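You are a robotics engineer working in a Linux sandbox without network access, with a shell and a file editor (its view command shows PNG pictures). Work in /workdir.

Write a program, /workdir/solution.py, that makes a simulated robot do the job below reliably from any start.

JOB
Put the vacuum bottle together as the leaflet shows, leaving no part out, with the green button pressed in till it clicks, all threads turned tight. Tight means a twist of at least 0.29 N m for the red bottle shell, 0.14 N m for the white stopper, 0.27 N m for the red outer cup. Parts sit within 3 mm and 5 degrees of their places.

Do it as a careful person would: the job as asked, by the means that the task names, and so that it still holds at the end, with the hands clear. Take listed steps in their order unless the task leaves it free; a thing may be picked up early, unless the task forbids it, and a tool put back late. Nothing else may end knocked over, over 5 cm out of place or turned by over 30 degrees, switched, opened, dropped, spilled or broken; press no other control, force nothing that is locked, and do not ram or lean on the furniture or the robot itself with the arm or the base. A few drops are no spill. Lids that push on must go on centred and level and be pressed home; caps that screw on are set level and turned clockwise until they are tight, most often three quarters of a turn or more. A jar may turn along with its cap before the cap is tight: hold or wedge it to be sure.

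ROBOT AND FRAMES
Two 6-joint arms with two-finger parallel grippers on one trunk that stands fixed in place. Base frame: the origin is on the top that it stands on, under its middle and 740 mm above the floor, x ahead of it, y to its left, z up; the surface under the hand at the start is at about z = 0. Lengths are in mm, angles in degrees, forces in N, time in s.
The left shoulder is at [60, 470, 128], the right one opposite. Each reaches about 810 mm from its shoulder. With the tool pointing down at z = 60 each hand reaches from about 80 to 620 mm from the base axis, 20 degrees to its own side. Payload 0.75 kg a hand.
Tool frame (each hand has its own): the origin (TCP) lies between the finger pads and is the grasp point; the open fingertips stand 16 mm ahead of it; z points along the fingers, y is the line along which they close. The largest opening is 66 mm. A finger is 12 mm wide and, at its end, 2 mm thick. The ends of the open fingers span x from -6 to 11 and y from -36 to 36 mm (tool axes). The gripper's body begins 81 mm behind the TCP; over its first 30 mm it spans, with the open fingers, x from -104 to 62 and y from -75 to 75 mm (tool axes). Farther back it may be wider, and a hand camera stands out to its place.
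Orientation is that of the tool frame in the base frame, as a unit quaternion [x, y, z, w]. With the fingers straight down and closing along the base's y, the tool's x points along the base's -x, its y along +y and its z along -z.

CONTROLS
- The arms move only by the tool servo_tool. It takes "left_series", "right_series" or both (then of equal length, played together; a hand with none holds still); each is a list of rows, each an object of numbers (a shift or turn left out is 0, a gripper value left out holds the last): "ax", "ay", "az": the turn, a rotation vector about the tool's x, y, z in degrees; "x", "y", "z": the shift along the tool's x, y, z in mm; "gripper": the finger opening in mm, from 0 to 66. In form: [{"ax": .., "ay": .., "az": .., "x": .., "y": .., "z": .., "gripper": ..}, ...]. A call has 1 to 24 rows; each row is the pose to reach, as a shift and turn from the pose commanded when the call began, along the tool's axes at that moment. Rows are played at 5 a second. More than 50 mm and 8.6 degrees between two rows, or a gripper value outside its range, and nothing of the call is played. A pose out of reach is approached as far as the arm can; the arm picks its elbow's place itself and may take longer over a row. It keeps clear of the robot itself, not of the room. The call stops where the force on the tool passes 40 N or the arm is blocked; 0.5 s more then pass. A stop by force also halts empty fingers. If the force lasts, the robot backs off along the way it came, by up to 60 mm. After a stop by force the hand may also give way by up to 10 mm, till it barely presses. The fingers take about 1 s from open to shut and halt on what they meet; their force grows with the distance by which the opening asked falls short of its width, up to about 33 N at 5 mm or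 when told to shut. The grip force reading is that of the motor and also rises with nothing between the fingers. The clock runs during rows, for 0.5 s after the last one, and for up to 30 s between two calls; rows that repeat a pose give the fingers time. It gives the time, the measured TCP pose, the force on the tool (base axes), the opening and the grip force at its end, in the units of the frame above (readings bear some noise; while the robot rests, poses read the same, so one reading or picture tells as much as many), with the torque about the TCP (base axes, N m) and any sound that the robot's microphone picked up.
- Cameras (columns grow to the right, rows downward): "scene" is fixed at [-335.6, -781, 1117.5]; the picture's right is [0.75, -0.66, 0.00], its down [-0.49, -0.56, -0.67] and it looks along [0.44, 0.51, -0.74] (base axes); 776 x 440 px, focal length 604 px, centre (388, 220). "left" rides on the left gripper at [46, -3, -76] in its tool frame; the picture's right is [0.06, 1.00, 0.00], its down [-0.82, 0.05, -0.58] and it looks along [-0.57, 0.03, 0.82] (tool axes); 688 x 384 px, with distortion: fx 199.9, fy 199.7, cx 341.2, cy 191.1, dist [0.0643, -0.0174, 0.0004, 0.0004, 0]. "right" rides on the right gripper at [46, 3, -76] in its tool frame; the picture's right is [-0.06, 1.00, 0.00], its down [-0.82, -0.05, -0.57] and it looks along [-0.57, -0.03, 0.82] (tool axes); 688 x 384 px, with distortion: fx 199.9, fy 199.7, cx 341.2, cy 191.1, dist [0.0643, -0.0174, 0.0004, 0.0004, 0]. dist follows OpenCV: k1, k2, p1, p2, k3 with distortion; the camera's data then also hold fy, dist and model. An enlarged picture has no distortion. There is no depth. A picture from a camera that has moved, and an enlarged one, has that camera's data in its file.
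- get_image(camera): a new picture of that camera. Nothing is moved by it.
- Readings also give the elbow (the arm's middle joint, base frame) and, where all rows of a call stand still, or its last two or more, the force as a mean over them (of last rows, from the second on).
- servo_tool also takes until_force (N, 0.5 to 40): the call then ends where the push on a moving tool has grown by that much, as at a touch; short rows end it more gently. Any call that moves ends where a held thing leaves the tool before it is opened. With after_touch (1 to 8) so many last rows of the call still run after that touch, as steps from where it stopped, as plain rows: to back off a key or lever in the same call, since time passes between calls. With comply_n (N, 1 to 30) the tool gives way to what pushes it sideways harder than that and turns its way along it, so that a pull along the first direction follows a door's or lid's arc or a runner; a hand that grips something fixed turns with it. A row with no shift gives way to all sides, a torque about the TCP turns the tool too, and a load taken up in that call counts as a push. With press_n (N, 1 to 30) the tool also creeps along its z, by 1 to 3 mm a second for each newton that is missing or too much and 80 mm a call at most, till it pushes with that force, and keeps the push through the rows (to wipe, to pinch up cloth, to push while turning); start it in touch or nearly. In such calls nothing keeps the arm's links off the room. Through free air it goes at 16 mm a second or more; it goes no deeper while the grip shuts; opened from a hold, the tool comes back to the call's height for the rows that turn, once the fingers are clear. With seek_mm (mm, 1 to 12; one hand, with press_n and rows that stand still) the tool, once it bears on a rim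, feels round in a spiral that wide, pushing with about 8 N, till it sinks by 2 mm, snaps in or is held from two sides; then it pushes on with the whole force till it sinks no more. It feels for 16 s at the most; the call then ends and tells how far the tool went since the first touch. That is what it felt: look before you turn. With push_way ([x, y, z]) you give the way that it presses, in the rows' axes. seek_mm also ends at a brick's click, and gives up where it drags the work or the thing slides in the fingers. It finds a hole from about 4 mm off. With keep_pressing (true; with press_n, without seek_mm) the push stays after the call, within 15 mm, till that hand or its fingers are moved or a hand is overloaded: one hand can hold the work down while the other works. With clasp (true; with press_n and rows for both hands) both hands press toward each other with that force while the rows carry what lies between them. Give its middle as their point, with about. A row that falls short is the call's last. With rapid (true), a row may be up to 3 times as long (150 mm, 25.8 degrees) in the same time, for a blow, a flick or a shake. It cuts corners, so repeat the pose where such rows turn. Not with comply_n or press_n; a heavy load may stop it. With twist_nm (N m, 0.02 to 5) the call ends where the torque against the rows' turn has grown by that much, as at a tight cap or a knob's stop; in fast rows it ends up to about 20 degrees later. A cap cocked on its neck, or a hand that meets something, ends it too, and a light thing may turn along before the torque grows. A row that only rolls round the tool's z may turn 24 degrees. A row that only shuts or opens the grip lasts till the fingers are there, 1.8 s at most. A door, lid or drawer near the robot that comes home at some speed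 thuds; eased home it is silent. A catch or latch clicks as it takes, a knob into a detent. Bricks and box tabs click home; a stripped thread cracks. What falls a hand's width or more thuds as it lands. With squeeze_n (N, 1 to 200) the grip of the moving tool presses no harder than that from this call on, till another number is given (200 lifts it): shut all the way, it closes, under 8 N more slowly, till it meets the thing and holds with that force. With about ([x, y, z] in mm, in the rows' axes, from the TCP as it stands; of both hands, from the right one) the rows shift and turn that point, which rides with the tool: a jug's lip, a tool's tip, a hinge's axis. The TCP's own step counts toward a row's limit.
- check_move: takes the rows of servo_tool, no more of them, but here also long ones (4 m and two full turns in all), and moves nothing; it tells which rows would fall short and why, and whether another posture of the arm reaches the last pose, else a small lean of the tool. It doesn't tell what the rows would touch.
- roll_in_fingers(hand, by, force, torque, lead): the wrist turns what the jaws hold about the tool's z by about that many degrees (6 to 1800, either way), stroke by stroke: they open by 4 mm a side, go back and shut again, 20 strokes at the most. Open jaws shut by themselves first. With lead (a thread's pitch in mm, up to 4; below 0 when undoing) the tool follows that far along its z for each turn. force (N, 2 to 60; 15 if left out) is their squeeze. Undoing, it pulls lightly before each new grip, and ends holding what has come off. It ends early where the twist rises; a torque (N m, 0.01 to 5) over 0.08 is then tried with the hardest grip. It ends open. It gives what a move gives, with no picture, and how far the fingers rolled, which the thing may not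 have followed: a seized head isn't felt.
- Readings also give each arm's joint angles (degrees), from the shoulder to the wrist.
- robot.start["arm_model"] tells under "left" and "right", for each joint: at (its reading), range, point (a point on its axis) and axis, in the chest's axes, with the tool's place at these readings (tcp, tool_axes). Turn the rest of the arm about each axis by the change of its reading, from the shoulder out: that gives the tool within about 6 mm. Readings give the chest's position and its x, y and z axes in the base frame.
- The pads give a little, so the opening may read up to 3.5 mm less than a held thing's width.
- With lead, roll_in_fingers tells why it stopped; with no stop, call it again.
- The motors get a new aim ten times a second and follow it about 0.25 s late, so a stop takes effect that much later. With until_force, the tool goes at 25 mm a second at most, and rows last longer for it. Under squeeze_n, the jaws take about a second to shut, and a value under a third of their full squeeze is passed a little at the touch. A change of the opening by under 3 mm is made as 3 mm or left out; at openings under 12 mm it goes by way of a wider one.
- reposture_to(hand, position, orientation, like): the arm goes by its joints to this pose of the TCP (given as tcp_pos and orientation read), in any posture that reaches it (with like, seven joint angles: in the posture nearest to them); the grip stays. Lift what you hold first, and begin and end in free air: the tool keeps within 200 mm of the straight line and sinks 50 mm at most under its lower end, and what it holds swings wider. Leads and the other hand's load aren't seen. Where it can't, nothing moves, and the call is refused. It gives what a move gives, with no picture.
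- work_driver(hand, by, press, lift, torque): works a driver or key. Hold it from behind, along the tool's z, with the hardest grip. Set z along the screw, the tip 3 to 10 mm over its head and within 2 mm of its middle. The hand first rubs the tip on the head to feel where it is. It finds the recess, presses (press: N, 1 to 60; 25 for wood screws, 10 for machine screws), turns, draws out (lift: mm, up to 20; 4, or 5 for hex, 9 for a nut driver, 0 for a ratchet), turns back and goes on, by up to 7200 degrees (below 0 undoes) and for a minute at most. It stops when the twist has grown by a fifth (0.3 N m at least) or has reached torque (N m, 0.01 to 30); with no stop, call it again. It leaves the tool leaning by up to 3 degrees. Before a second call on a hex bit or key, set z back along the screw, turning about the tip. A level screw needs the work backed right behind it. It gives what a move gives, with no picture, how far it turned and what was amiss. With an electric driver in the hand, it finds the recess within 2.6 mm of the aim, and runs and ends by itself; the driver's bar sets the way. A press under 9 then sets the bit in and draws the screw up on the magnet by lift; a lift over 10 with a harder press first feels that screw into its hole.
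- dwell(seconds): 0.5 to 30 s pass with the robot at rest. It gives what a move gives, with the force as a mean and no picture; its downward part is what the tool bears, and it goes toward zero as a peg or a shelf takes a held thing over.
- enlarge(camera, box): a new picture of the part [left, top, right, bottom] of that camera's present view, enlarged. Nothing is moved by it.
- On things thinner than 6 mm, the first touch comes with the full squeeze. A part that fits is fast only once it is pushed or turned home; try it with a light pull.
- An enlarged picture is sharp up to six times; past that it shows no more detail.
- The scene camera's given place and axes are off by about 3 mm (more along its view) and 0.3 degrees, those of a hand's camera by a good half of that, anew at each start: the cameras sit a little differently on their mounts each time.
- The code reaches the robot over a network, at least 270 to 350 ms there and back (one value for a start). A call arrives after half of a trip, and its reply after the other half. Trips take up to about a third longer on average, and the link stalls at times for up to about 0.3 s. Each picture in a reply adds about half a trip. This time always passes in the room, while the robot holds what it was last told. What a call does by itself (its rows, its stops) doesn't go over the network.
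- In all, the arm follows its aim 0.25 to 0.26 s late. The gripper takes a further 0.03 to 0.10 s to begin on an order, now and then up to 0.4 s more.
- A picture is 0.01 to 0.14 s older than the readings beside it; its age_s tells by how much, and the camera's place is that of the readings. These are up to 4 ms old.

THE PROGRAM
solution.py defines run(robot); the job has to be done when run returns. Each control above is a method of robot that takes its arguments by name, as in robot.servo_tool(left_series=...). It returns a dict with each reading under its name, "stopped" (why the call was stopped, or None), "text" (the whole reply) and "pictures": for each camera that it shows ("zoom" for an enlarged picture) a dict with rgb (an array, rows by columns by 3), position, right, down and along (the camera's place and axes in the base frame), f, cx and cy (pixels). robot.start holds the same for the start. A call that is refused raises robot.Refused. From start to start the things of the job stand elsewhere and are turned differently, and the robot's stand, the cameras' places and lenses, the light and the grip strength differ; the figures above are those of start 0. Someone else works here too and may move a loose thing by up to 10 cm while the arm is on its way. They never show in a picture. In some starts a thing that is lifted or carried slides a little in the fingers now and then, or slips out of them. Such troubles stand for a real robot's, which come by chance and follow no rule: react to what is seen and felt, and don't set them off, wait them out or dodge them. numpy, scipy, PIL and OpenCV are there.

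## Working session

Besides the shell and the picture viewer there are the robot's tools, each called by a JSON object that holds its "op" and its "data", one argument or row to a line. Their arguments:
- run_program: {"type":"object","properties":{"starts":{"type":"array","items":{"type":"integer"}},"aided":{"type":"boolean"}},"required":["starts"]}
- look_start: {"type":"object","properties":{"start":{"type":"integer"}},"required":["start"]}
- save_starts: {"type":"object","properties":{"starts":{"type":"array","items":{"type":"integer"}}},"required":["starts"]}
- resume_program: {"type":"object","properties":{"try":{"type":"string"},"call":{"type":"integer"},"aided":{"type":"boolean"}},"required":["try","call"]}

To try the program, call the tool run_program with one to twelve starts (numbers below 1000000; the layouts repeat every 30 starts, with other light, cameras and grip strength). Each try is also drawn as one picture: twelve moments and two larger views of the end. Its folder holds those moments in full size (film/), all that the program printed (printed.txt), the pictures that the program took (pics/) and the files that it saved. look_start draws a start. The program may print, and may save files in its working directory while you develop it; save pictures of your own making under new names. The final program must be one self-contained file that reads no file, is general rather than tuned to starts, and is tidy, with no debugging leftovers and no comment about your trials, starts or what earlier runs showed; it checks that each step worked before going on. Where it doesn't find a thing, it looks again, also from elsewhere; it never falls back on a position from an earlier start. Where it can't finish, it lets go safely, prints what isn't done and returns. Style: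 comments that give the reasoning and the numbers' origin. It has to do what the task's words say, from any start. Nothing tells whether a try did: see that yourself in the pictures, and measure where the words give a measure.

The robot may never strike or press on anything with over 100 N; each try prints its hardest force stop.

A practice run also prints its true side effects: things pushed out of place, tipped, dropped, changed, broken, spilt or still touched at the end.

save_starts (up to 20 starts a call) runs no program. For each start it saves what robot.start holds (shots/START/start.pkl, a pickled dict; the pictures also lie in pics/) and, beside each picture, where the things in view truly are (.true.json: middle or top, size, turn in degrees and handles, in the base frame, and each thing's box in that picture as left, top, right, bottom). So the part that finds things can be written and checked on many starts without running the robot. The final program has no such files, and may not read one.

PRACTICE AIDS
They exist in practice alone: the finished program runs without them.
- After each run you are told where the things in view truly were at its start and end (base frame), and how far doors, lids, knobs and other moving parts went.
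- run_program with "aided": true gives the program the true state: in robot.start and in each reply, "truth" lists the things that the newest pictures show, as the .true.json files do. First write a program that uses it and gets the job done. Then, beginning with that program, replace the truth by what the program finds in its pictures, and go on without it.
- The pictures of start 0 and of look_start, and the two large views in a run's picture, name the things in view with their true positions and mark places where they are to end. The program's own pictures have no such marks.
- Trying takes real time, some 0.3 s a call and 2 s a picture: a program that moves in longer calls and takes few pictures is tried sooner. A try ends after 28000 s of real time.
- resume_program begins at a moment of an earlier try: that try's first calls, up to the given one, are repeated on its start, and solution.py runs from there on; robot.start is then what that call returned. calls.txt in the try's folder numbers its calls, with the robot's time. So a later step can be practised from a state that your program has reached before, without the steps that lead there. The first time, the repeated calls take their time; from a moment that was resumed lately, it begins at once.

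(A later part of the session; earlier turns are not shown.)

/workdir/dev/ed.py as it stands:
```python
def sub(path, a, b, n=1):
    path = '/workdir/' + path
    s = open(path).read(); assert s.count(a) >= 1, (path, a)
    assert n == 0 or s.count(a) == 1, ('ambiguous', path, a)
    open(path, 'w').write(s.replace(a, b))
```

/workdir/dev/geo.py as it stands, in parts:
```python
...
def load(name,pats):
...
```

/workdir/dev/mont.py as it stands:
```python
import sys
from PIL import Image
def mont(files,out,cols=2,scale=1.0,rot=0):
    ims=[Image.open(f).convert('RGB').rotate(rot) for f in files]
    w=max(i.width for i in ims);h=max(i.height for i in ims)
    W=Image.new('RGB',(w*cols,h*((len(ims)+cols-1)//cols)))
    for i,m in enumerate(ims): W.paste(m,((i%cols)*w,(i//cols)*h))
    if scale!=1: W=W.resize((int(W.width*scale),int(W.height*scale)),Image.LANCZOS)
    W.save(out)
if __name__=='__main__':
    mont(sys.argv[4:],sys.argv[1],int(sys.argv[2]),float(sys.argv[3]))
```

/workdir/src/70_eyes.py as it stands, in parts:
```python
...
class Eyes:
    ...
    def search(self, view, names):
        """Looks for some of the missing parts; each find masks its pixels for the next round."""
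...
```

{"op": "run_program", "data": {
  "starts": [60,61,62,65,68,70,72,73,79,82,84,85],
  "aided": true
}}

```text
start 60: the program ran to its end; ended at 680 s after 378 calls; force stops 0; side effects: none; picture: runs/030_start60/film.png
truly, at the start (base frame, mm): orange cushion middle [301.0, 72.0, 20.0], turned 68.0 degrees; bottle liner middle [442.0, -216.0, 81.0], turned 105.0 degrees; white gasket middle [197.0, -400.0, 14.0], turned -178.0 degrees; grey bumper ring middle [418.0, -330.0, 23.0], turned -90.0 degrees; yellow carrying ring middle [348.0, 329.0, 12.0], turned 74.0 degrees; tea strainer middle [452.0, -37.0, 30.0], turned -147.0 degrees; cream inner cup middle [458.0, 30.0, 30.0], turned -90.0 degrees; red bottle shell middle [427.0, 138.0, 51.0], turned 0.0 degrees; white stopper middle [231.0, 284.0, 23.0], turned 32.0 degrees; green pouring button middle [293.0, -393.0, 15.0], turned -80.0 degrees; red outer cup middle [547.0, -416.0, 41.0], turned 175.0 degrees; bottle foot middle [308.0, -40.0, 18.0], turned -90.0 degrees; bottle work board middle [363.0, -40.0, 10.0], turned -90.0 degrees; leaflet middle [658.0, -47.0, 133.0], turned -90.0 degrees
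truly, at the end (base frame, mm): orange cushion middle [307.0, -41.0, 28.0], turned 63.0 degrees; bottle liner middle [306.0, -41.0, 98.0], turned 127.0 degrees; grey bumper ring middle [307.0, -41.0, 31.0], turned -28.0 degrees; yellow carrying ring middle [348.0, 329.0, 12.0], turned 74.0 degrees; tea strainer middle [452.0, -37.0, 30.0], turned -147.0 degrees; cream inner cup middle [458.0, 30.0, 30.0], turned -90.0 degrees; red bottle shell middle [307.0, -41.0, 102.0], turned 71.0 degrees; white stopper middle [231.0, 284.0, 23.0], turned 32.0 degrees; red outer cup middle [547.0, -416.0, 41.0], turned 175.0 degrees; yellow teacloth middle [307.0, -604.0, 26.0], its own corners [[310.0, -573.0, 1.0], [400.0, -646.0, 1.0], [336.0, -547.0, 1.0], [192.0, -616.0, 1.0]], 17% lying open
bumper: it is not home
bumper: it is not home
bumper: it is not home
bumper: it is not home
bumper: it is not home
bumper: it is not home
bumper: it is not home
bumper: it is not home
the arm was stopped on its way
Not done: bumper, ring, strainer, stopper, button, inner cup, outer cup

start 61: the program ran to its end; ended at 2071 s after 1153 calls; force stops 0; side effects: none; picture: runs/030_start61/film.png
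truly, at the start (base frame, mm): orange cushion middle [189.0, -129.0, 20.0], turned -177.0 degrees; bottle liner middle [318.0, -160.0, 81.0], turned -90.0 degrees; white gasket middle [210.0, -365.0, 14.0], turned 17.0 degrees; grey bumper ring middle [421.0, -239.0, 23.0], turned 98.0 degrees; yellow carrying ring middle [501.0, 332.0, 12.0], turned -22.0 degrees; tea strainer middle [508.0, 15.0, 30.0], turned 80.0 degrees; cream inner cup middle [443.0, 119.0, 30.0], turned 165.0 degrees; red bottle shell middle [398.0, 210.0, 94.0], turned -90.0 degrees; white stopper middle [134.0, 305.0, 15.0], turned 93.0 degrees; green pouring button middle [277.0, -378.0, 15.0], turned -26.0 degrees; red outer cup middle [515.0, -450.0, 39.0], turned 11.0 degrees; bottle foot middle [308.0, 10.0, 18.0], turned -90.0 degrees; bottle work board middle [363.0, 10.0, 10.0], turned -90.0 degrees; leaflet middle [656.0, 10.0, 133.0], turned -90.0 degrees; yellow teacloth middle [307.0, -554.0, 26.0], its own corners [[310.0, -523.0, 1.0], [400.0, -596.0, 1.0], [336.0, -497.0, 1.0], [192.0, -566.0, 1.0]], 17% lying open
truly, at the end (base frame, mm): orange cushion middle [312.0, 14.0, 28.0], turned 90.0 degrees; bottle liner middle [311.0, 14.0, 98.0], turned -110.0 degrees; grey bumper ring middle [312.0, 14.0, 31.0], turned 94.0 degrees; yellow carrying ring middle [308.0, -1.0, 155.0], turned -108.0 degrees; tea strainer middle [312.0, 13.0, 176.0], turned 36.0 degrees; cream inner cup middle [312.0, 14.0, 198.0], turned -169.0 degrees; red bottle shell middle [312.0, 14.0, 102.0], turned -148.0 degrees; red outer cup middle [312.0, 14.0, 191.0], turned -34.0 degrees; yellow teacloth middle [307.0, -554.0, 26.0], its own corners [[310.0, -523.0, 1.0], [400.0, -596.0, 1.0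], [336.0, -497.0, 1.0], [192.0, -566.0, 1.0]], 17% lying open
gasket: it is not home
shell: it does not go down to its seat
shell: it does not go down to its seat
bumper: it is not home
bumper: it is not home
bumper: it is not home
bumper: it is not home
bumper: it is not home
bumper: it is not home
outer cup: the arm was stopped on its way
The bottle is put together.

start 62: the program ran to its end; ended at 1140 s after 666 calls; force stops 0; side effects: none; picture: runs/030_start62/film.png
truly, at the start (base frame, mm): orange cushion middle [197.0, -28.0, 20.0], turned 151.0 degrees; bottle liner middle [389.0, -218.0, 81.0], turned 34.0 degrees; white gasket middle [210.0, -384.0, 14.0], turned 144.0 degrees; grey bumper ring middle [418.0, -330.0, 23.0], turned -90.0 degrees; yellow carrying ring middle [498.0, 249.0, 12.0], turned 65.0 degrees; tea strainer middle [431.0, 110.0, 30.0], turned -169.0 degrees; cream inner cup middle [479.0, -49.0, 30.0], turned 119.0 degrees; red bottle shell middle [321.0, 160.0, 51.0], turned -140.0 degrees; white stopper middle [119.0, 291.0, 15.0], turned -171.0 degrees; green pouring button middle [275.0, -404.0, 15.0], turned -95.0 degrees; red outer cup middle [478.0, -425.0, 41.0], turned -90.0 degrees; bottle foot middle [308.0, -40.0, 18.0], turned -90.0 degrees; bottle work board middle [363.0, -40.0, 10.0], turned -90.0 degrees; leaflet middle [656.0, -40.0, 133.0], turned -90.0 degrees; yellow teacloth middle [307.0, -604.0, 26.0], its own corners [[310.0, -573.0, 1.0], [400.0, -646.0, 1.0], [336.0, -547.0, 1.0], [192.0, -616.0, 1.0]], 17% lying open
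truly, at the end (base frame, mm): bottle liner middle [306.0, -39.0, 98.0], turned -55.0 degrees; grey bumper ring middle [307.0, -39.0, 31.0], turned -10.0 degrees; yellow carrying ring middle [305.0, -54.0, 155.0], turned -93.0 degrees; tea strainer middle [306.0, -38.0, 176.0], turned 156.0 degrees; cream inner cup middle [479.0, -49.0, 30.0], turned 119.0 degrees; red bottle shell middle [307.0, -39.0, 102.0], turned 5.0 degrees; white stopper middle [307.0, -39.0, 198.0], turned -21.0 degrees; green pouring button middle [275.0, -404.0, 15.0], turned -95.0 degrees; red outer cup middle [478.0, -425.0, 41.0], turned -90.0 degrees; yellow teacloth middle [307.0, -604.0, 26.0], its own corners [[310.0, -573.0, 1.0], [400.0, -646.0, 1.0], [336.0, -547.0, 1.0], [192.0, -616.0, 1.0]], 17% lying open
cushion: the fingers did not close on it
stopper: it is no longer where it was
stopper: it is no longer where it was
stopper: the hand cannot reach that far
stopper: the hand cannot reach that far
stopper: the fingers did not get round it
stopper: the fingers did not get round it
stopper: the fingers did not get round it
stopper: the fingers did not get round it
Not done: stopper, button, inner cup, outer cup

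start 65: the program ran to its end; ended at 1474 s after 829 calls; force stops 0; side effects: none; picture: runs/030_start65/film.png
truly, at the start (base frame, mm): orange cushion middle [169.0, 286.0, 18.0], turned -127.0 degrees; bottle liner middle [318.0, -60.0, 81.0], turned -90.0 degrees; white gasket middle [224.0, -229.0, 14.0], turned -175.0 degrees; grey bumper ring middle [474.0, -126.0, 23.0], turned -102.0 degrees; yellow carrying ring middle [345.0, 517.0, 12.0], turned 156.0 degrees; tea strainer middle [500.0, 135.0, 30.0], turned 147.0 degrees; cream inner cup middle [512.0, 233.0, 30.0], turned 66.0 degrees; red bottle shell middle [454.0, 335.0, 51.0], turned 11.0 degrees; white stopper middle [202.0, 414.0, 23.0], turned -175.0 degrees; green pouring button middle [293.0, -216.0, 15.0], turned -132.0 degrees; red outer cup middle [504.0, -356.0, 38.0], turned -31.0 degrees; yellow teacloth middle [307.0, -454.0, 26.0], its own corners [[311.0, -423.0, 1.0], [401.0, -496.0, 1.0], [336.0, -396.0, 1.0], [192.0, -466.0, 1.0]], 17% lying open; bottle foot middle [308.0, 110.0, 18.0], turned -90.0 degrees; bottle work board middle [363.0, 110.0, 10.0], turned -90.0 degrees
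truly, at the end (base frame, mm): orange cushion middle [313.0, 111.0, 28.0], turned -176.0 degrees; bottle liner middle [313.0, 112.0, 98.0], turned -121.0 degrees; grey bumper ring middle [314.0, 111.0, 31.0], turned -66.0 degrees; yellow carrying ring middle [310.0, 97.0, 155.0], turned -104.0 degrees; cream inner cup middle [313.0, 112.0, 198.0], turned 41.0 degrees; red bottle shell middle [313.0, 112.0, 102.0], turned 46.0 degrees; white stopper middle [313.0, 112.0, 192.0], turned 63.0 degrees; green pouring button middle [313.0, 112.0, 208.0], turned 163.0 degrees; red outer cup middle [313.0, 112.0, 191.0], turned 117.0 degrees; yellow teacloth middle [307.0, -454.0, 26.0], its own corners [[311.0, -423.0, 1.0], [401.0, -496.0, 1.0], [336.0, -396.0, 1.0], [192.0, -466.0, 1.0]], 17% lying open; bottle foot middle [313.0, 112.0, 18.0], turned -107.0 degrees; bottle work board middle [363.0, 110.0, 10.0], turned -90.0 degrees
liner: the fingers did not close on it
ring: it lies otherwise than was thought
The bottle is put together.

start 68: the program ran to its end; ended at 910 s after 565 calls; force stops 0; side effects: none; picture: runs/030_start68/film.png
truly, at the start (base frame, mm): orange cushion middle [196.0, 136.0, 20.0], turned -154.0 degrees; bottle liner middle [330.0, -141.0, 81.0], turned 7.0 degrees; white gasket middle [225.0, -344.0, 14.0], turned 158.0 degrees; grey bumper ring middle [440.0, -268.0, 23.0], turned -177.0 degrees; yellow carrying ring middle [502.0, 276.0, 12.0], turned -110.0 degrees; tea strainer middle [511.0, -49.0, 30.0], turned -69.0 degrees; cream inner cup middle [443.0, -75.0, 30.0], turned 84.0 degrees; red bottle shell middle [365.0, 155.0, 51.0], turned 129.0 degrees; white stopper middle [226.0, 225.0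, 23.0], turned -153.0 degrees; green pouring button middle [303.0, -488.0, 15.0], turned -120.0 degrees; red outer cup middle [558.0, -310.0, 39.0], turned 48.0 degrees; bottle foot middle [308.0, -40.0, 18.0], turned -90.0 degrees; bottle work board middle [363.0, -40.0, 10.0], turned -90.0 degrees; leaflet middle [656.0, -40.0, 133.0], turned -90.0 degrees
truly, at the end (base frame, mm): orange cushion middle [307.0, -42.0, 28.0], turned 37.0 degrees; bottle liner middle [308.0, -43.0, 98.0], turned 24.0 degrees; grey bumper ring middle [440.0, -268.0, 23.0], turned -177.0 degrees; yellow carrying ring middle [502.0, 276.0, 12.0], turned -110.0 degrees; tea strainer middle [511.0, -49.0, 30.0], turned -69.0 degrees; cream inner cup middle [443.0, -75.0, 30.0], turned 84.0 degrees; red bottle shell middle [307.0, -41.0, 114.0], turned 104.0 degrees; white stopper middle [226.0, 225.0, 23.0], turned -153.0 degrees; green pouring button middle [303.0, -488.0, 15.0], turned -120.0 degrees; red outer cup middle [558.0, -310.0, 39.0], turned 48.0 degrees; yellow teacloth middle [307.0, -604.0, 26.0], its own corners [[310.0, -573.0, 1.0], [400.0, -646.0, 1.0], [336.0, -547.0, 1.0], [192.0, -616.0, 1.0]], 17% lying open
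shell: it does not go down to its seat
shell: it does not go down to its seat
shell: it does not go down to its seat
shell: it does not go down to its seat
shell: it does not go down to its seat
shell: it does not go down to its seat
shell: it does not go down to its seat
shell: it does not go down to its seat
Not done: shell, bumper, ring, strainer, stopper, button, inner cup, outer cup

start 70: the program ran to its end; ended at 867 s after 514 calls; force stops 0; side effects: none; picture: runs/030_start70/film.png
truly, at the start (base frame, mm): orange cushion middle [187.0, -32.0, 20.0], turned -131.0 degrees; bottle liner middle [475.0, -84.0, 81.0], turned -31.0 degrees; white gasket middle [216.0, -468.0, 14.0], turned 30.0 degrees; grey bumper ring middle [442.0, -309.0, 23.0], turned -166.0 degrees; yellow carrying ring middle [462.0, 285.0, 12.0], turned -125.0 degrees; tea strainer middle [412.0, 9.0, 30.0], turned -66.0 degrees; cream inner cup middle [391.0, 116.0, 30.0], turned 5.0 degrees; red bottle shell middle [476.0, 160.0, 51.0], turned -109.0 degrees; white stopper middle [239.0, 261.0, 23.0], turned 8.0 degrees; green pouring button middle [290.0, -511.0, 9.0], turned -11.0 degrees; red outer cup middle [388.0, -459.0, 41.0], turned 53.0 degrees; bottle foot middle [308.0, -40.0, 18.0], turned -90.0 degrees; bottle work board middle [363.0, -40.0, 10.0], turned -90.0 degrees; leaflet middle [656.0, -40.0, 133.0], turned -90.0 degrees
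truly, at the end (base frame, mm): bottle liner middle [307.0, -41.0, 98.0], turned -16.0 degrees; grey bumper ring middle [308.0, -40.0, 31.0], turned -85.0 degrees; yellow carrying ring middle [307.0, -55.0, 155.0], turned -92.0 degrees; tea strainer middle [308.0, -41.0, 176.0], turned -22.0 degrees; cream inner cup middle [391.0, 116.0, 30.0], turned 5.0 degrees; red bottle shell middle [307.0, -41.0, 102.0], turned -105.0 degrees; white stopper middle [239.0, 259.0, 23.0], turned 12.0 degrees; green pouring button middle [290.0, -511.0, 9.0], turned -11.0 degrees; red outer cup middle [388.0, -459.0, 41.0], turned 53.0 degrees; yellow teacloth middle [307.0, -604.0, 26.0], its own corners [[310.0, -573.0, 1.0], [400.0, -646.0, 1.0], [336.0, -547.0, 1.0], [192.0, -616.0, 1.0]], 17% lying open; bottle foot middle [307.0, -41.0, 18.0], turned -94.0 degrees; bottle work board middle [363.0, -40.0, 10.0], turned -90.0 degrees
cushion: the fingers did not close on it
cushion: the arm was stopped on its way
stopper: there is no free way
stopper: there is no free way
stopper: there is no free way
stopper: there is no free way
stopper: there is no free way
stopper: there is no free way
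stopper: there is no free way
stopper: there is no free way
there is no free way
Not done: stopper, button, inner cup, outer cup

start 72: the program ran to its end; ended at 1491 s after 799 calls; force stops 0; side effects: none; picture: runs/030_start72/film.png
truly, at the start (base frame, mm): orange cushion middle [157.0, 207.0, 17.0], turned -172.0 degrees; bottle liner middle [318.0, -110.0, 81.0], turned -90.0 degrees; white gasket middle [163.0, -203.0, 10.0], turned -14.0 degrees; grey bumper ring middle [430.0, -217.0, 23.0], turned -4.0 degrees; yellow carrying ring middle [487.0, 375.0, 12.0], turned 78.0 degrees; tea strainer middle [487.0, -15.0, 30.0], turned 163.0 degrees; cream inner cup middle [508.0, 238.0, 30.0], turned -100.0 degrees; red bottle shell middle [402.0, 200.0, 51.0], turned 7.0 degrees; white stopper middle [194.0, 337.0, 23.0], turned -14.0 degrees; green pouring button middle [298.0, -325.0, 15.0], turned -90.0 degrees; red outer cup middle [368.0, -338.0, 41.0], turned 177.0 degrees; bottle foot middle [308.0, 60.0, 18.0], turned -90.0 degrees; bottle work board middle [363.0, 60.0, 10.0], turned -90.0 degrees; leaflet middle [656.0, 60.0, 133.0], turned -90.0 degrees
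truly, at the end (base frame, mm): grey bumper ring middle [311.0, 63.0, 31.0], turned 63.0 degrees; yellow carrying ring middle [310.0, 49.0, 155.0], turned -97.0 degrees; tea strainer middle [312.0, 64.0, 176.0], turned 174.0 degrees; cream inner cup middle [312.0, 63.0, 198.0], turned -118.0 degrees; red bottle shell middle [312.0, 64.0, 102.0], turned 79.0 degrees; red outer cup middle [312.0, 64.0, 191.0], turned 170.0 degrees
cushion: it is no longer where it was
shell: it slipped out of the fingers
The bottle is put together.

start 73: the program ran to its end; ended at 1678 s after 897 calls; force stops 0; side effects: none; picture: runs/030_start73/film.png
truly, at the start (base frame, mm): orange cushion middle [144.0, -103.0, 12.0], turned -169.0 degrees; bottle liner middle [318.0, -160.0, 81.0], turned -90.0 degrees; white gasket middle [193.0, -232.0, 14.0], turned 179.0 degrees; grey bumper ring middle [440.0, -258.0, 23.0], turned -81.0 degrees; yellow carrying ring middle [356.0, 423.0, 12.0], turned 129.0 degrees; tea strainer middle [456.0, -162.0, 30.0], turned -35.0 degrees; cream inner cup middle [506.0, 121.0, 30.0], turned 123.0 degrees; red bottle shell middle [423.0, 12.0, 51.0], turned 113.0 degrees; white stopper middle [167.0, 283.0, 20.0], turned -20.0 degrees; green pouring button middle [291.0, -344.0, 15.0], turned 101.0 degrees; red outer cup middle [503.0, -395.0, 41.0], turned 2.0 degrees; bottle foot middle [308.0, 10.0, 18.0], turned -90.0 degrees; bottle work board middle [363.0, 10.0, 10.0], turned -90.0 degrees; leaflet middle [656.0, 10.0, 133.0], turned -90.0 degrees
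truly, at the end (base frame, mm): bottle liner middle [306.0, 20.0, 98.0], turned -96.0 degrees; grey bumper ring middle [306.0, 19.0, 31.0], turned -69.0 degrees; yellow carrying ring middle [300.0, 6.0, 155.0], turned -113.0 degrees; tea strainer middle [306.0, 20.0, 176.0], turned -34.0 degrees; cream inner cup middle [306.0, 20.0, 198.0], turned 91.0 degrees; red bottle shell middle [306.0, 19.0, 102.0], turned 75.0 degrees; red outer cup middle [306.0, 19.0, 191.0], turned 15.0 degrees
cushion: it slipped out of the fingers
cushion: the hand was stopped
cushion: it slipped out of the fingers
gasket: it is not home
The bottle is put together.

start 79: the program ran to its end; ended at 542 s after 293 calls; force stops 0; side effects: none; picture: runs/030_start79/film.png
truly, at the start (base frame, mm): orange cushion middle [174.0, -165.0, 19.0], turned 121.0 degrees; bottle liner middle [442.0, -219.0, 81.0], turned -83.0 degrees; white gasket middle [223.0, -353.0, 14.0], turned -73.0 degrees; grey bumper ring middle [531.0, -466.0, 21.0], turned -29.0 degrees; yellow carrying ring middle [350.0, 331.0, 12.0], turned 80.0 degrees; tea strainer middle [512.0, -142.0, 30.0], turned -164.0 degrees; cream inner cup middle [388.0, 59.0, 30.0], turned -40.0 degrees; red bottle shell middle [462.0, 168.0, 51.0], turned -1.0 degrees; white stopper middle [158.0, 240.0, 15.0], turned -83.0 degrees; green pouring button middle [291.0, -479.0, 15.0], turned -10.0 degrees; red outer cup middle [535.0, -317.0, 41.0], turned 64.0 degrees; bottle foot middle [308.0, -40.0, 18.0], turned -90.0 degrees; bottle work board middle [363.0, -40.0, 10.0], turned -90.0 degrees; leaflet middle [656.0, -40.0, 133.0], turned -90.0 degrees
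truly, at the end (base frame, mm): orange cushion middle [309.0, -41.0, 28.0], turned 4.0 degrees; bottle liner middle [309.0, -41.0, 98.0], turned -44.0 degrees; white gasket middle [309.0, -42.0, 155.0], turned -113.0 degrees; grey bumper ring middle [531.0, -466.0, 21.0], turned -29.0 degrees; yellow carrying ring middle [350.0, 331.0, 12.0], turned 80.0 degrees; tea strainer middle [512.0, -142.0, 30.0], turned -164.0 degrees; cream inner cup middle [388.0, 59.0, 30.0], turned -40.0 degrees; red bottle shell middle [462.0, 168.0, 51.0], turned -1.0 degrees; white stopper middle [158.0, 240.0, 15.0], turned -83.0 degrees; green pouring button middle [291.0, -479.0, 15.0], turned -10.0 degrees; red outer cup middle [535.0, -317.0, 41.0], turned 64.0 degrees; yellow teacloth middle [307.0, -604.0, 26.0], its own corners [[310.0, -573.0, 1.0], [400.0, -646.0, 1.0], [336.0, -547.0, 1.0], [192.0, -616.0, 1.0]], 17% lying open
cushion: the fingers did not close on it
gasket: the arm was stopped on its way
shell: it is no longer where it was
shell: it is no longer where it was
shell: it is no longer where it was
shell: it is no longer where it was
shell: it is no longer where it was
shell: it is no longer where it was
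shell: it is no longer where it was
shell: it is no longer where it was
Not done: shell, bumper, ring, strainer, stopper, button, inner cup, outer cup

start 82: the program ran to its end; ended at 1601 s after 871 calls; force stops 0; side effects: none; picture: runs/030_start82/film.png
truly, at the start (base frame, mm): orange cushion middle [173.0, 152.0, 19.0], turned -135.0 degrees; bottle liner middle [318.0, -210.0, 81.0], turned -90.0 degrees; white gasket middle [210.0, -291.0, 14.0], turned -134.0 degrees; grey bumper ring middle [385.0, -352.0, 23.0], turned -92.0 degrees; yellow carrying ring middle [344.0, 316.0, 12.0], turned -115.0 degrees; tea strainer middle [441.0, -111.0, 30.0], turned 11.0 degrees; cream inner cup middle [490.0, -23.0, 30.0], turned -114.0 degrees; red bottle shell middle [334.0, 114.0, 51.0], turned -121.0 degrees; white stopper middle [218.0, 231.0, 23.0], turned -5.0 degrees; green pouring button middle [289.0, -521.0, 7.0], turned 46.0 degrees; red outer cup middle [515.0, -390.0, 41.0], turned 167.0 degrees; bottle foot middle [308.0, -40.0, 18.0], turned -90.0 degrees; bottle work board middle [363.0, -40.0, 10.0], turned -90.0 degrees; leaflet middle [656.0, -40.0, 133.0], turned -90.0 degrees
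truly, at the end (base frame, mm): bottle liner middle [307.0, -37.0, 98.0], turned 27.0 degrees; grey bumper ring middle [306.0, -37.0, 31.0], turned -29.0 degrees; yellow carrying ring middle [302.0, -52.0, 155.0], turned -109.0 degrees; tea strainer middle [307.0, -38.0, 176.0], turned -53.0 degrees; red bottle shell middle [307.0, -37.0, 102.0], turned 17.0 degrees; white stopper middle [307.0, -37.0, 191.0], turned -6.0 degrees; red outer cup middle [307.0, -37.0, 191.0], turned 132.0 degrees; yellow teacloth middle [307.0, -604.0, 26.0], its own corners [[310.0, -573.0, 1.0], [400.0, -646.0, 1.0], [336.0, -547.0, 1.0], [192.0, -616.0, 1.0]], 17% lying open
shell: it does not go down to its seat
The bottle is put together.

start 84: the program ran to its end; ended at 751 s after 407 calls; force stops 1, the hardest at 40 N; side effects: none; picture: runs/030_start84/film.png
truly, at the start (base frame, mm): orange cushion middle [197.0, 159.0, 20.0], turned -96.0 degrees; bottle liner middle [383.0, -101.0, 81.0], turned 32.0 degrees; white gasket middle [225.0, -378.0, 14.0], turned -87.0 degrees; grey bumper ring middle [345.0, -239.0, 23.0], turned -88.0 degrees; yellow carrying ring middle [511.0, 282.0, 12.0], turned -177.0 degrees; tea strainer middle [471.0, -181.0, 30.0], turned 94.0 degrees; cream inner cup middle [429.0, 29.0, 30.0], turned -114.0 degrees; red bottle shell middle [363.0, 139.0, 51.0], turned 178.0 degrees; white stopper middle [57.0, 274.0, 15.0], turned -108.0 degrees; green pouring button middle [288.0, -438.0, 15.0], turned -176.0 degrees; red outer cup middle [394.0, -395.0, 41.0], turned -63.0 degrees; bottle foot middle [308.0, 10.0, 18.0], turned -90.0 degrees; bottle work board middle [363.0, 10.0, 10.0], turned -90.0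 degrees; leaflet middle [659.0, 1.0, 133.0], turned -89.0 degrees; yellow teacloth middle [307.0, -554.0, 26.0], its own corners [[310.0, -523.0, 1.0], [400.0, -596.0, 1.0], [336.0, -497.0, 1.0], [192.0, -566.0, 1.0]], 17% lying open
truly, at the end (base frame, mm): orange cushion middle [307.0, 8.0, 28.0], turned -154.0 degrees; bottle liner middle [307.0, 9.0, 98.0], turned 66.0 degrees; white gasket middle [285.0, 22.0, 157.0], turned 69.0 degrees; grey bumper ring middle [345.0, -239.0, 23.0], turned -88.0 degrees; yellow carrying ring middle [511.0, 282.0, 12.0], turned -177.0 degrees; tea strainer middle [471.0, -181.0, 30.0], turned 94.0 degrees; cream inner cup middle [429.0, 29.0, 30.0], turned -114.0 degrees; red bottle shell middle [363.0, 139.0, 51.0], turned 178.0 degrees; white stopper middle [57.0, 274.0, 15.0], turned -108.0 degrees; red outer cup middle [394.0, -395.0, 41.0], turned -63.0 degrees; yellow teacloth middle [307.0, -554.0, 26.0], its own corners [[310.0, -523.0, 1.0], [400.0, -596.0, 1.0], [336.0, -497.0, 1.0], [192.0, -566.0, 1.0]], 17% lying open
gasket: there is no free way
gasket: there is no free way
gasket: there is no free way
gasket: the fingers did not close on it
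gasket: it is no longer where it was
gasket: there is no free way
gasket: there is no free way
gasket: there is no free way
Not done: gasket, shell, bumper, ring, strainer, stopper, button, inner cup, outer cup

start 85: the program ran to its end; ended at 1073 s after 626 calls; force stops 0; side effects: none; picture: runs/030_start85/film.png
truly, at the start (base frame, mm): orange cushion middle [221.0, 133.0, 20.0], turned 147.0 degrees; bottle liner middle [466.0, -214.0, 81.0], turned 73.0 degrees; white gasket middle [221.0, -307.0, 14.0], turned 2.0 degrees; grey bumper ring middle [371.0, -324.0, 23.0], turned 3.0 degrees; yellow carrying ring middle [387.0, 347.0, 12.0], turned 121.0 degrees; tea strainer middle [402.0, -88.0, 30.0], turned 36.0 degrees; cream inner cup middle [442.0, 64.0, 30.0], turned -137.0 degrees; red bottle shell middle [398.0, 160.0, 94.0], turned -90.0 degrees; white stopper middle [77.0, 234.0, 15.0], turned 59.0 degrees; green pouring button middle [294.0, -318.0, 15.0], turned 66.0 degrees; red outer cup middle [513.0, -473.0, 41.0], turned -59.0 degrees; bottle foot middle [308.0, -40.0, 18.0], turned -90.0 degrees; bottle work board middle [363.0, -40.0, 10.0], turned -90.0 degrees; leaflet middle [662.0, -48.0, 133.0], turned -91.0 degrees
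truly, at the end (base frame, mm): orange cushion middle [304.0, -45.0, 28.0], turned 135.0 degrees; bottle liner middle [303.0, -46.0, 98.0], turned 52.0 degrees; grey bumper ring middle [304.0, -45.0, 31.0], turned 9.0 degrees; yellow carrying ring middle [303.0, -61.0, 155.0], turned -92.0 degrees; tea strainer middle [402.0, -88.0, 30.0], turned 36.0 degrees; cream inner cup middle [442.0, 64.0, 30.0], turned -137.0 degrees; red bottle shell middle [303.0, -45.0, 102.0], turned -149.0 degrees; white stopper middle [77.0, 234.0, 15.0], turned 59.0 degrees; green pouring button middle [294.0, -318.0, 15.0], turned 66.0 degrees; red outer cup middle [513.0, -473.0, 41.0], turned -59.0 degrees; yellow teacloth middle [307.0, -604.0, 26.0], its own corners [[310.0, -573.0, 1.0], [400.0, -646.0, 1.0], [336.0, -547.0, 1.0], [192.0, -616.0, 1.0]], 17% lying open
shell: it does not go down to its seat
strainer: the hand cannot reach that far
strainer: the hand cannot reach that far
strainer: the hand cannot reach that far
strainer: the hand cannot reach that far
strainer: the fingers did not get round it
strainer: the fingers did not get round it
strainer: the fingers did not get round it
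strainer: the fingers did not get round it
Not done: strainer, stopper, button, inner cup, outer cup
```

```bash
cd /workdir
cat > dev/S <<'E'
#!/bin/bash
# S RUN_START [from to]: the story of a run without routine lines
W=${W:-170} /workdir/dev/L "$@" | grep -v "^\[[0-9]* [0-9]*s\] \(TURN\|SINK\|MISS\|HOLD [a-z ]* True\|PUSH\|PARKING\)" | sed 's/  */ /g'
E
chmod +x dev/S; dev/S 30_60 | sed -n '/STEP bumper 1/,$p' | head -24; dev/P 30_60 "bumper|shell|foot" 355 364 | cut -c1-170 | tail -24;  dev/S 30_60 | tail -4 | cut -c1-400
```

```text
[331 599s] STEP bumper 1 
[334 599s] PLAN bumper 0.30 right
[346 621s] GRIP bumper 2.30
[348 624s] HOVER bumper 0.27 110.00
[372 670s] ASIDE bumper 0.24 left
[377 676s] ON STACK? bumper 1.14
[377 676s] ON SEAT? bumper 3.24 -1.69 1.36
[377 676s] SEATED? bumper 3.24 -1.69 1.36
[377 676s] SETBACK bumper it is not home
[377 676s] STEP bumper 2 
[377 676s] ON SEAT? bumper 3.24 -1.69 1.36
[377 676s] ON SEAT? bumper 3.24 -1.69 1.36
[377 676s] SEATED? bumper 3.24 -1.69 1.36
[377 676s] SETBACK bumper it is not home
[377 676s] STEP bumper 3 
[377 676s] ON SEAT? bumper 3.24 -1.69 1.36
[377 676s] ON SEAT? bumper 3.24 -1.69 1.36
[377 676s] SEATED? bumper 3.24 -1.69 1.36
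[377 676s] SETBACK bumper it is not home
[377 676s] STEP bumper 4 
[377 676s] ON SEAT? bumper 3.24 -1.69 1.36
[377 676s] ON SEAT? bumper 3.24 -1.69 1.36
[377 676s] SEATED? bumper 3.24 -1.69 1.36
[377 676s] SETBACK bumper it is not home
[355 635s] + shell q0.65 vis0.81 n407 sur0.3 jump [-0.3 -0.2 -0.2] [ 0.1 -0.1 0.1] err[ 0.5 -1. -1. ] tilt 0.2/0
[355 635s] + foot q0.90 vis0.15 n62 sur0.7 jump [0.2 0.2 0.1] [-0.1 -0. 0.1] err[ 0.4 -1.3 0.2] tilt 0.4/0
[355 635s] + bumper q0.75 vis0.58 n505 sur0.2 jump [-0. -0.1 0. ] [ 0.1 -0.1 -0.1] err[ 0.7 -1.2 0.5] tilt 0.4/0
[355 635s] HOLD bumper True 2.30 [0.67 0.78]
[355 635s] MISS [-0.37 -1.12 0.69] [-0.35 0.16 0. ] sd [0.38 0.33 0.49]
[358 638s] + shell q0.65 vis0.80 n404 sur0.4 jump [-0. 0.2 -0.3] [ 0.1 -0.1 0.1] err[ 0.5 -1.1 -1. ] tilt 0.2/0
[358 638s] + foot q0.91 vis0.15 n63 sur0.3 jump [0.1 0.1 0. ] [-0. 0. -0.] err[ 0.4 -1.2 0.2] tilt 0.4/0
[358 638s] + bumper q0.75 vis0.58 n508 sur0.1 jump [-0. 0. 0.] [ 0. -0. -0.] err[ 0.5 -0.9 0.3] tilt 0.3/0
[358 638s] HOLD bumper True 2.30 [0.67 0.83]
[358 638s] MISS [-0.18 -0.41 0.89] [-0.25 0.18 0. ] sd [0.38 0.33 0.49]
[359 641s] SINK bumper to 168.11 F 0 got [ 0.08 0.67 167.28]
[360 642s] SINK bumper to 164.00 F 0 got [ 0.33 0.69 163.73]
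[361 644s] SINK bumper to 155.73 F 0 got [ 0.05 0.03 154.85]
[362 646s] SINK bumper to 146.85 F 0 got [ 0.04 -0.29 143.41]
[363 648s] SINK bumper to 135.41 F 0 got [ -0.38 -0.49 134.38]
[364 650s] SINK bumper to 126.38 F 0 got [ -0.23 -1.26 124.12]
[377 676s] SEATED? bumper 3.24 -1.69 1.36
[377 676s] SETBACK bumper it is not home
[378 680s] . servo l 17 tcp [ 33.7 438.5 273.6] lag [ 15.99 21.2 -3.16 0.74 -20.7 14.71] F [-0.5, -1.2, 0.7] M [0.02, -0.03, 0.02] w 65.90 0.00 stopped in row 4 
[378 680s] END cpu 57.68
```

```bash
cd /workdir && dev/P 30_60 "bumper|shell|foot" 372 378 | cut -c1-170 | head -14; python3 - <<'E'
import pickle,glob
for d in sorted(glob.glob('/workdir/runs/030_*')):
    for x in pickle.load(open(d+'/data.pkl','rb')):
        s=x['r'].get('stopped')
        if s and 'held thing' not in s: print(d[-2:],x['n'],s[:230])
E
python3 dev/mont.py /tmp/a.png 2 0.75 runs/030_start60/v376.jpg runs/030_start60/v377.jpg
```

```text
[372 670s] ASIDE bumper 0.24 left
[376 676s] + shell q0.46 vis0.92 n100 sur0.5 jump [-0.8 -0.8 0.3] [-0. -0. -0.] err[ 1. -0.8 -1. ] tilt 0.2/0
[376 676s] + foot q0.68 vis0.28 n42 sur0.6 jump [0.3 0.5 0.7] [-0. 0. 0.] 
[377 676s] + shell q0.47 vis0.90 n300 sur0.9 jump [-0.8 0.8 1.9] [-0. -0. -0.1] err[ 2. -2.3 -1. ] tilt 0.2/0
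[377 676s] + foot q0.79 vis0.27 n90 sur1.3 jump [-0.6 0.6 1.7] [-0. -0. 0.] 
[377 676s] ON STACK? bumper 1.14
[377 676s] ON SEAT? bumper 3.24 -1.69 1.36
[377 676s] SEATED? bumper 3.24 -1.69 1.36
[377 676s] SETBACK bumper it is not home
[377 676s] STEP bumper 2 
[377 676s] ON SEAT? bumper 3.24 -1.69 1.36
[377 676s] ON SEAT? bumper 3.24 -1.69 1.36
[377 676s] SEATED? bumper 3.24 -1.69 1.36
[377 676s] SETBACK bumper it is not home
60 378 stopped in row 4 (left hand): the arm was blocked (upper arm on something outside); the commanded pose is now the measured one
84 325 stopped in row 3 (right hand): the force on the tool passed its limit at 40 N (the readings are from after the stop); the commanded pose is now the measured one
```

View /tmp/a.png

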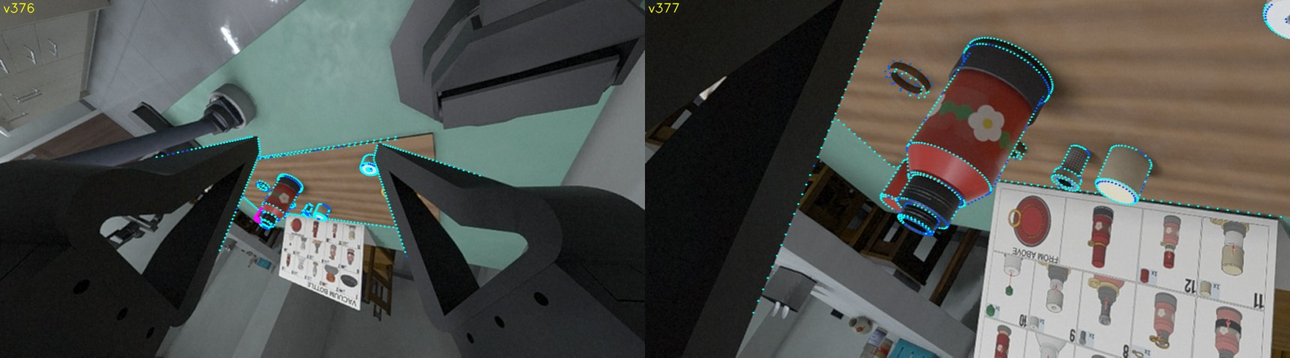

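```bash
cd /workdir && python3 - <<'E'
import pickle,numpy as np
np.set_printoptions(precision=0,suppress=True,linewidth=200)
D=pickle.load(open('/workdir/runs/030_start60/data.pkl','rb'))
for x in D[370:]:
    r=x['r']
    if x['control']!='enlarge': print(x['n'],x['control'],list(x['args'])[:1],len(x['args'].get('left_series',[])),'aim',np.degrees(x['aim']['left']),'q',np.degrees(x['q']['left']),r['left_elbow'],r['left_tcp_pos'],'|',[l for l in r['text'].split('\n') if not l.startswith(('left_','right_','chest','time')) and l.strip()])
E
python3 dev/mont.py /tmp/a.png 2 0.8 $(ls runs/030_start60/film/* | tail -3 | head -2); ls runs/030_start60/film
```

```text
371 servo_tool ['right_series'] 0 aim [ -5. -35. 119.   1.  86.   1.] q [ -5. -35. 120.   1.  86.   1.] [-65.0, 481.1, 406.9] [263.9, 455.8, 237.3] | ["right joints allow a turn about the tool's z of: [190.0, -160.0]"]
372 servo_tool ['right_series'] 0 aim [ -5. -35. 119.   1.  86.   1.] q [ -5. -35. 120.   1.  86.   1.] [-65.0, 481.1, 406.9] [263.8, 455.8, 237.3] | ["right joints allow a turn about the tool's z of: [170.0, -170.0]"]
373 servo_tool ['left_series'] 16 aim [-10. -40. 102.  26. 121. -47.] q [ 17. -69. 130.  -2. 110.  21.] [-188.0, 395.9, 291.9] [94.1, 472.6, 238.8] | ["left hand out of reach, approached as far as the arm can: row 6 (row 6: the arm can't take that pose from this posture; short by 26.0 mm and 0.0 degrees)", "left joints allow a turn about the tool's z of: [160.0, -220.0]"]
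374 servo_tool ['left_series'] 16 aim [-46. -18. 100.  43.  83. -67.] q [ 16. -69. 130.  -2. 110.  20.] [-189.2, 398.9, 291.9] [94.1, 472.2, 238.8] | ["left hand out of reach, approached as far as the arm can: row 1 (row 1: the arm can't take that pose from this posture; short by 20.0 mm and 6.0 degrees)", "left joints allow a turn about the tool's z of: [180.0, -210.0]"]
375 servo_tool ['left_series'] 15 aim [-75.   6. 108.  43.  31. -57.] q [  2. -82. 126. -34. 126.  10.] [-228.9, 461.0, 228.8] [-1.2, 377.6, 266.5] | ['left hand out of reach, approached as far as the arm can: row 6 (row 6: joint 5 at its end (1 is at the shoulder); short by 20.0 mm and 4.0 degrees)', "left joints allow a turn about the tool's z of: [160.0, -180.0]"]
378 servo_tool ['left_series'] 17 aim [-21. -56. 121. -12.  95. -10.] q [-37. -77. 124. -12. 116. -24.] [-165.0, 636.9, 251.0] [33.5, 442.2, 271.7] | ["left joints allow a turn about the tool's z of: [200.0, -150.0]", 'the left upper arm leant on something, up to 96 N', 'hardest press of base, trunk or arm so far: 70 N', 'stops so far: 1', 'stopped in row 4 (left hand): the arm was blocked (upper arm on something outside); the commanded pose is now the measured one']
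00_0s.png
01_32s.png
02_71s.png
03_97s.png
04_124s.png
05_158s.png
06_224s.png
07_283s.png
08_355s.png
09_438s.png
10_602s.png
11_680s.png
```

View /workdir/runs/030_start60/film.png

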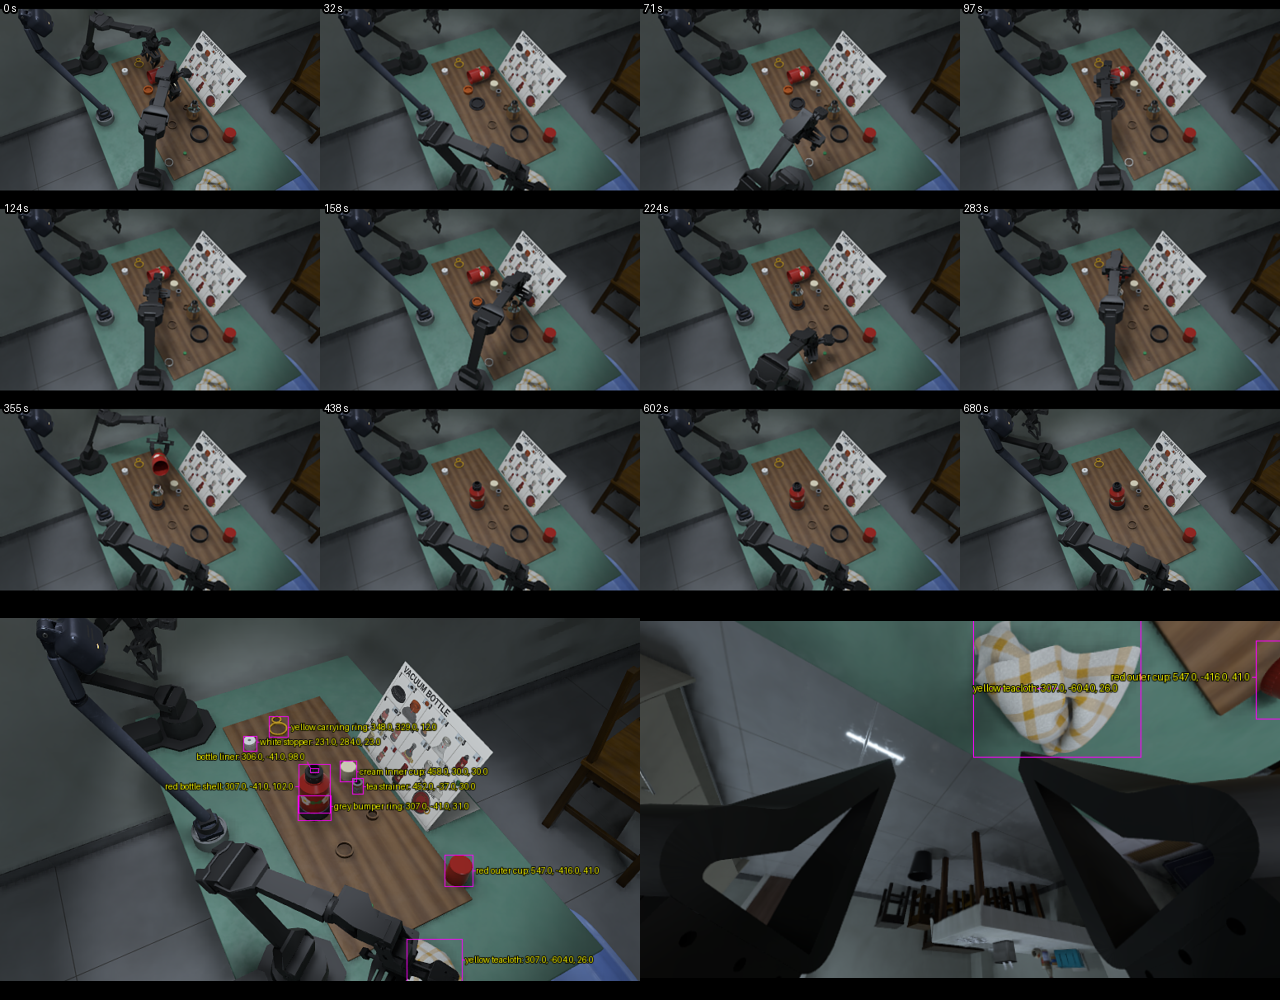

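```bash
cd /workdir && cat > dev/notes.py <<'E'
"""notes.py RUN: unusual lines in the robot's replies"""
import pickle,glob,sys,re,numpy as np
np.set_printoptions(precision=0,suppress=True,linewidth=200)
for d in sorted(glob.glob(f'/workdir/runs/{int(sys.argv[1]):03d}_*')):
    for x in pickle.load(open(d+'/data.pkl','rb')):
        if x['control']=='enlarge': continue
        side=x['args'].get('hand') or ('left' if 'left_series' in x['args'] else 'right')
        L=[l for l in x['r']['text'].split('\n') if not l.startswith(('left_','right_','chest','time','stops so','hardest press')) and l.strip() and 'joints allow' not in l and 'heard: snap' not in l]
        L=[re.sub(r'; the commanded pose is now the measured one|, approached as far as the arm can|stopped in |\(1 is at the shoulder\)','',l) for l in L]
        if L and not (len(sys.argv)>2 and not re.search(sys.argv[2],' '.join(L))): print(d.split('start')[1],x['n'],x['control'][:4],np.degrees(x['q'][side]),' | '.join(L)[:190])
E
python3 dev/notes.py 30 | cut -c1-210 | awk '{k=$1" "substr($0,index($0,"]")+1,40); c[k]++; if(c[k]<=2) print}' | head -70
```

```text
60 51 serv [67. 43. 61. -2. 60.  6.] row 7 (right hand): the held thing left the tool
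60 373 serv [ 17. -69. 130.  -2. 110.  21.] left hand out of reach: row 6 (row 6: the arm can't take that pose from this posture; short by 26.0 mm and 0.0 degrees)
60 374 serv [ 16. -69. 130.  -2. 110.  20.] left hand out of reach: row 1 (row 1: the arm can't take that pose from this posture; short by 20.0 mm and 6.0 degrees)
60 375 serv [  2. -82. 126. -34. 126.  10.] left hand out of reach: row 6 (row 6: joint 5 at its end ; short by 20.0 mm and 4.0 degrees)
60 378 serv [-37. -77. 124. -12. 116. -24.] the left upper arm leant on something, up to 96 N | row 4 (left hand): the arm was blocked (upper arm on something outside)
61 1014 serv [35. 13. 77. -7. 73. 55.] heard: thud | row 14 (right hand): the held thing left the tool
62 56 serv [72. 27. 89.  0. 64. 74.] row 7 (right hand): the held thing left the tool
62 57 serv [72. 27. 89.  0. 64. 74.] row 3 (right hand): the held thing left the tool
62 76 serv [72. 27. 89.  0. 65. 74.] row 7 (right hand): the held thing left the tool
62 381 serv [  3. -65. 121.  -3. 109.   7.] right hand out of reach: row 7 (row 7: the arm can't take that pose from this posture; short by 16.0 mm and 6.0 degrees)
62 382 serv [ -4. -73. 116.   4. 126. -15.] right hand out of reach: row 4 (row 4: joint 5 at its end ; short by 29.0 mm and 7.0 degrees)
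62 389 serv [ -3. -73. 116.   4. 126. -15.] right hand out of reach: row 1 (row 1: joint 5 at its end ; short by 28.0 mm and 7.0 degrees)
62 393 serv [ -2. -73. 116.   4. 126. -14.] right hand out of reach: row 1 (row 1: joint 5 at its end ; short by 28.0 mm and 7.0 degrees)
62 528 serv [-45. -68. 117.  15. 125. -58.] right hand out of reach: row 3 (row 3: joint 5 at its end ; short by 20.0 mm and 1.0 degrees)
62 536 serv [ 80. -75. 120. -16. 126.  57.] right hand out of reach: row 8 (row 8: joint 5 at its end ; short by 6.0 mm and 0.0 degrees)
62 538 serv [-131.  -72.  124.   22.  125. -103.] right hand out of reach: row 8 (row 8: joint 5 at its end ; short by 12.0 mm and 0.0 degrees)
62 539 serv [-84. -88. 124.   3. 117. -88.] right hand out of reach: row 13 (row 13: the arm would meet the robot's body; short by 17.0 mm and 6.0 degrees)
62 546 serv [-92. -76. 125.  16. 126. -84.] right hand out of reach: row 5 (row 5: joint 5 at its end ; short by 24.0 mm and 2.0 degrees)
62 555 serv [-85. -87. 123.  15. 124. -73.] right hand out of reach: row 4 (row 4: the arm would meet the robot's body; short by 4.0 mm and 2.0 degrees)
62 556 serv [-59. -89. 120.   4. 125. -64.] right hand out of reach: row 3 (row 3: the arm would meet the robot's body; short by 12.0 mm and 2.0 degrees)
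62 557 serv [-113.  -68.  118.   20.  125.  -85.] right hand out of reach: row 9 (row 9: joint 5 at its end ; short by 23.0 mm and 0.0 degrees)
62 563 serv [-43. -58. 106.   1. 120. -47.] right hand out of reach: row 6 (row 6: the arm can't take that pose from this posture; short by 6.0 mm and 1.0 degrees)
62 568 serv [ -2. -61. 105. -11. 126. -12.] right hand out of reach: row 2 (row 2: joint 5 at its end ; short by 22.0 mm and 3.0 degrees)
62 573 serv [-89. -60. 105.  11. 126. -88.] right hand out of reach: row 2 (row 2: joint 5 at its end ; short by 24.0 mm and 2.0 degrees)
65 31 serv [-71. -16. 148.  17.  46. -71.] row 7 (left hand): the held thing left the tool
65 248 serv [-55.   6.  92.  -1.  68.   6.] row 6 (left hand): the held thing left the tool
70 34 serv [74. 27. 89. -2. 65. 59.] row 7 (right hand): the held thing left the tool
70 58 serv [60. 21. 74. -0. 87. 20.] row 5 (right hand): the held thing left the tool
73 48 serv [ 75.   8. 122.   4.  37. -24.] row 6 (right hand): the held thing left the tool
73 81 serv [ 77.  16. 109.  -3.  57.  14.] row 6 (right hand): the held thing left the tool
73 83 serv [ 77.  15. 108.  -3.  58.  14.] row 2 (right hand): the held thing left the tool
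73 123 serv [ 77.   9. 121.  -5.  36.   1.] row 5 (right hand): the held thing left the tool
73 458 serv [ 65.  25.  68.   3.  74. -28.] heard: thud
79 45 serv [ 80.   3. 128. -21.  49. -84.] row 7 (right hand): the held thing left the tool
79 140 serv [ 47.  -7. 112.   2.  76. -14.] heard: thud | row 6 (right hand): the held thing left the tool
82 35 serv [-72.   5. 123.   1.  48.  96.] row 7 (left hand): the held thing left the tool
84 47 serv [-66.   9. 118.   2.  55. -35.] row 7 (left hand): the held thing left the tool
84 325 serv [65. 26. 63. -1. 74.  7.] row 3 (right hand): the force on the tool passed its limit at 40 N (the readings are from after the stop)
85 50 serv [-66.   6. 123.   7.  37.  -6.] row 7 (left hand): the held thing left the tool
85 438 serv [ -1. -64. 120.   0. 108.  15.] right hand out of reach: row 6 (row 6: the arm can't take that pose from this posture; short by 8.0 mm and 2.0 degrees)
85 439 serv [ -0. -65. 120.   0. 108.  16.] right hand out of reach: row 1 (row 1: the arm can't take that pose from this posture; short by 27.0 mm and 3.0 degrees)
85 490 serv [-25. -66. 112.  14. 126. -10.] right hand out of reach: row 3 (row 3: joint 5 at its end ; short by 22.0 mm and 3.0 degrees)
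85 491 serv [-25. -66. 112.  14. 126. -10.] right hand out of reach: row 1 (row 1: joint 5 at its end ; short by 26.0 mm and 2.0 degrees)
85 494 serv [ 41. -61.  99.  -2. 126.  43.] right hand out of reach: row 2 (row 2: joint 5 at its end ; short by 16.0 mm and 1.0 degrees)
85 500 serv [ -5. -56. 100.  13. 124.   8.] right hand out of reach: row 2 (row 2: joint 5 at its end ; short by 19.0 mm and 1.0 degrees)
```

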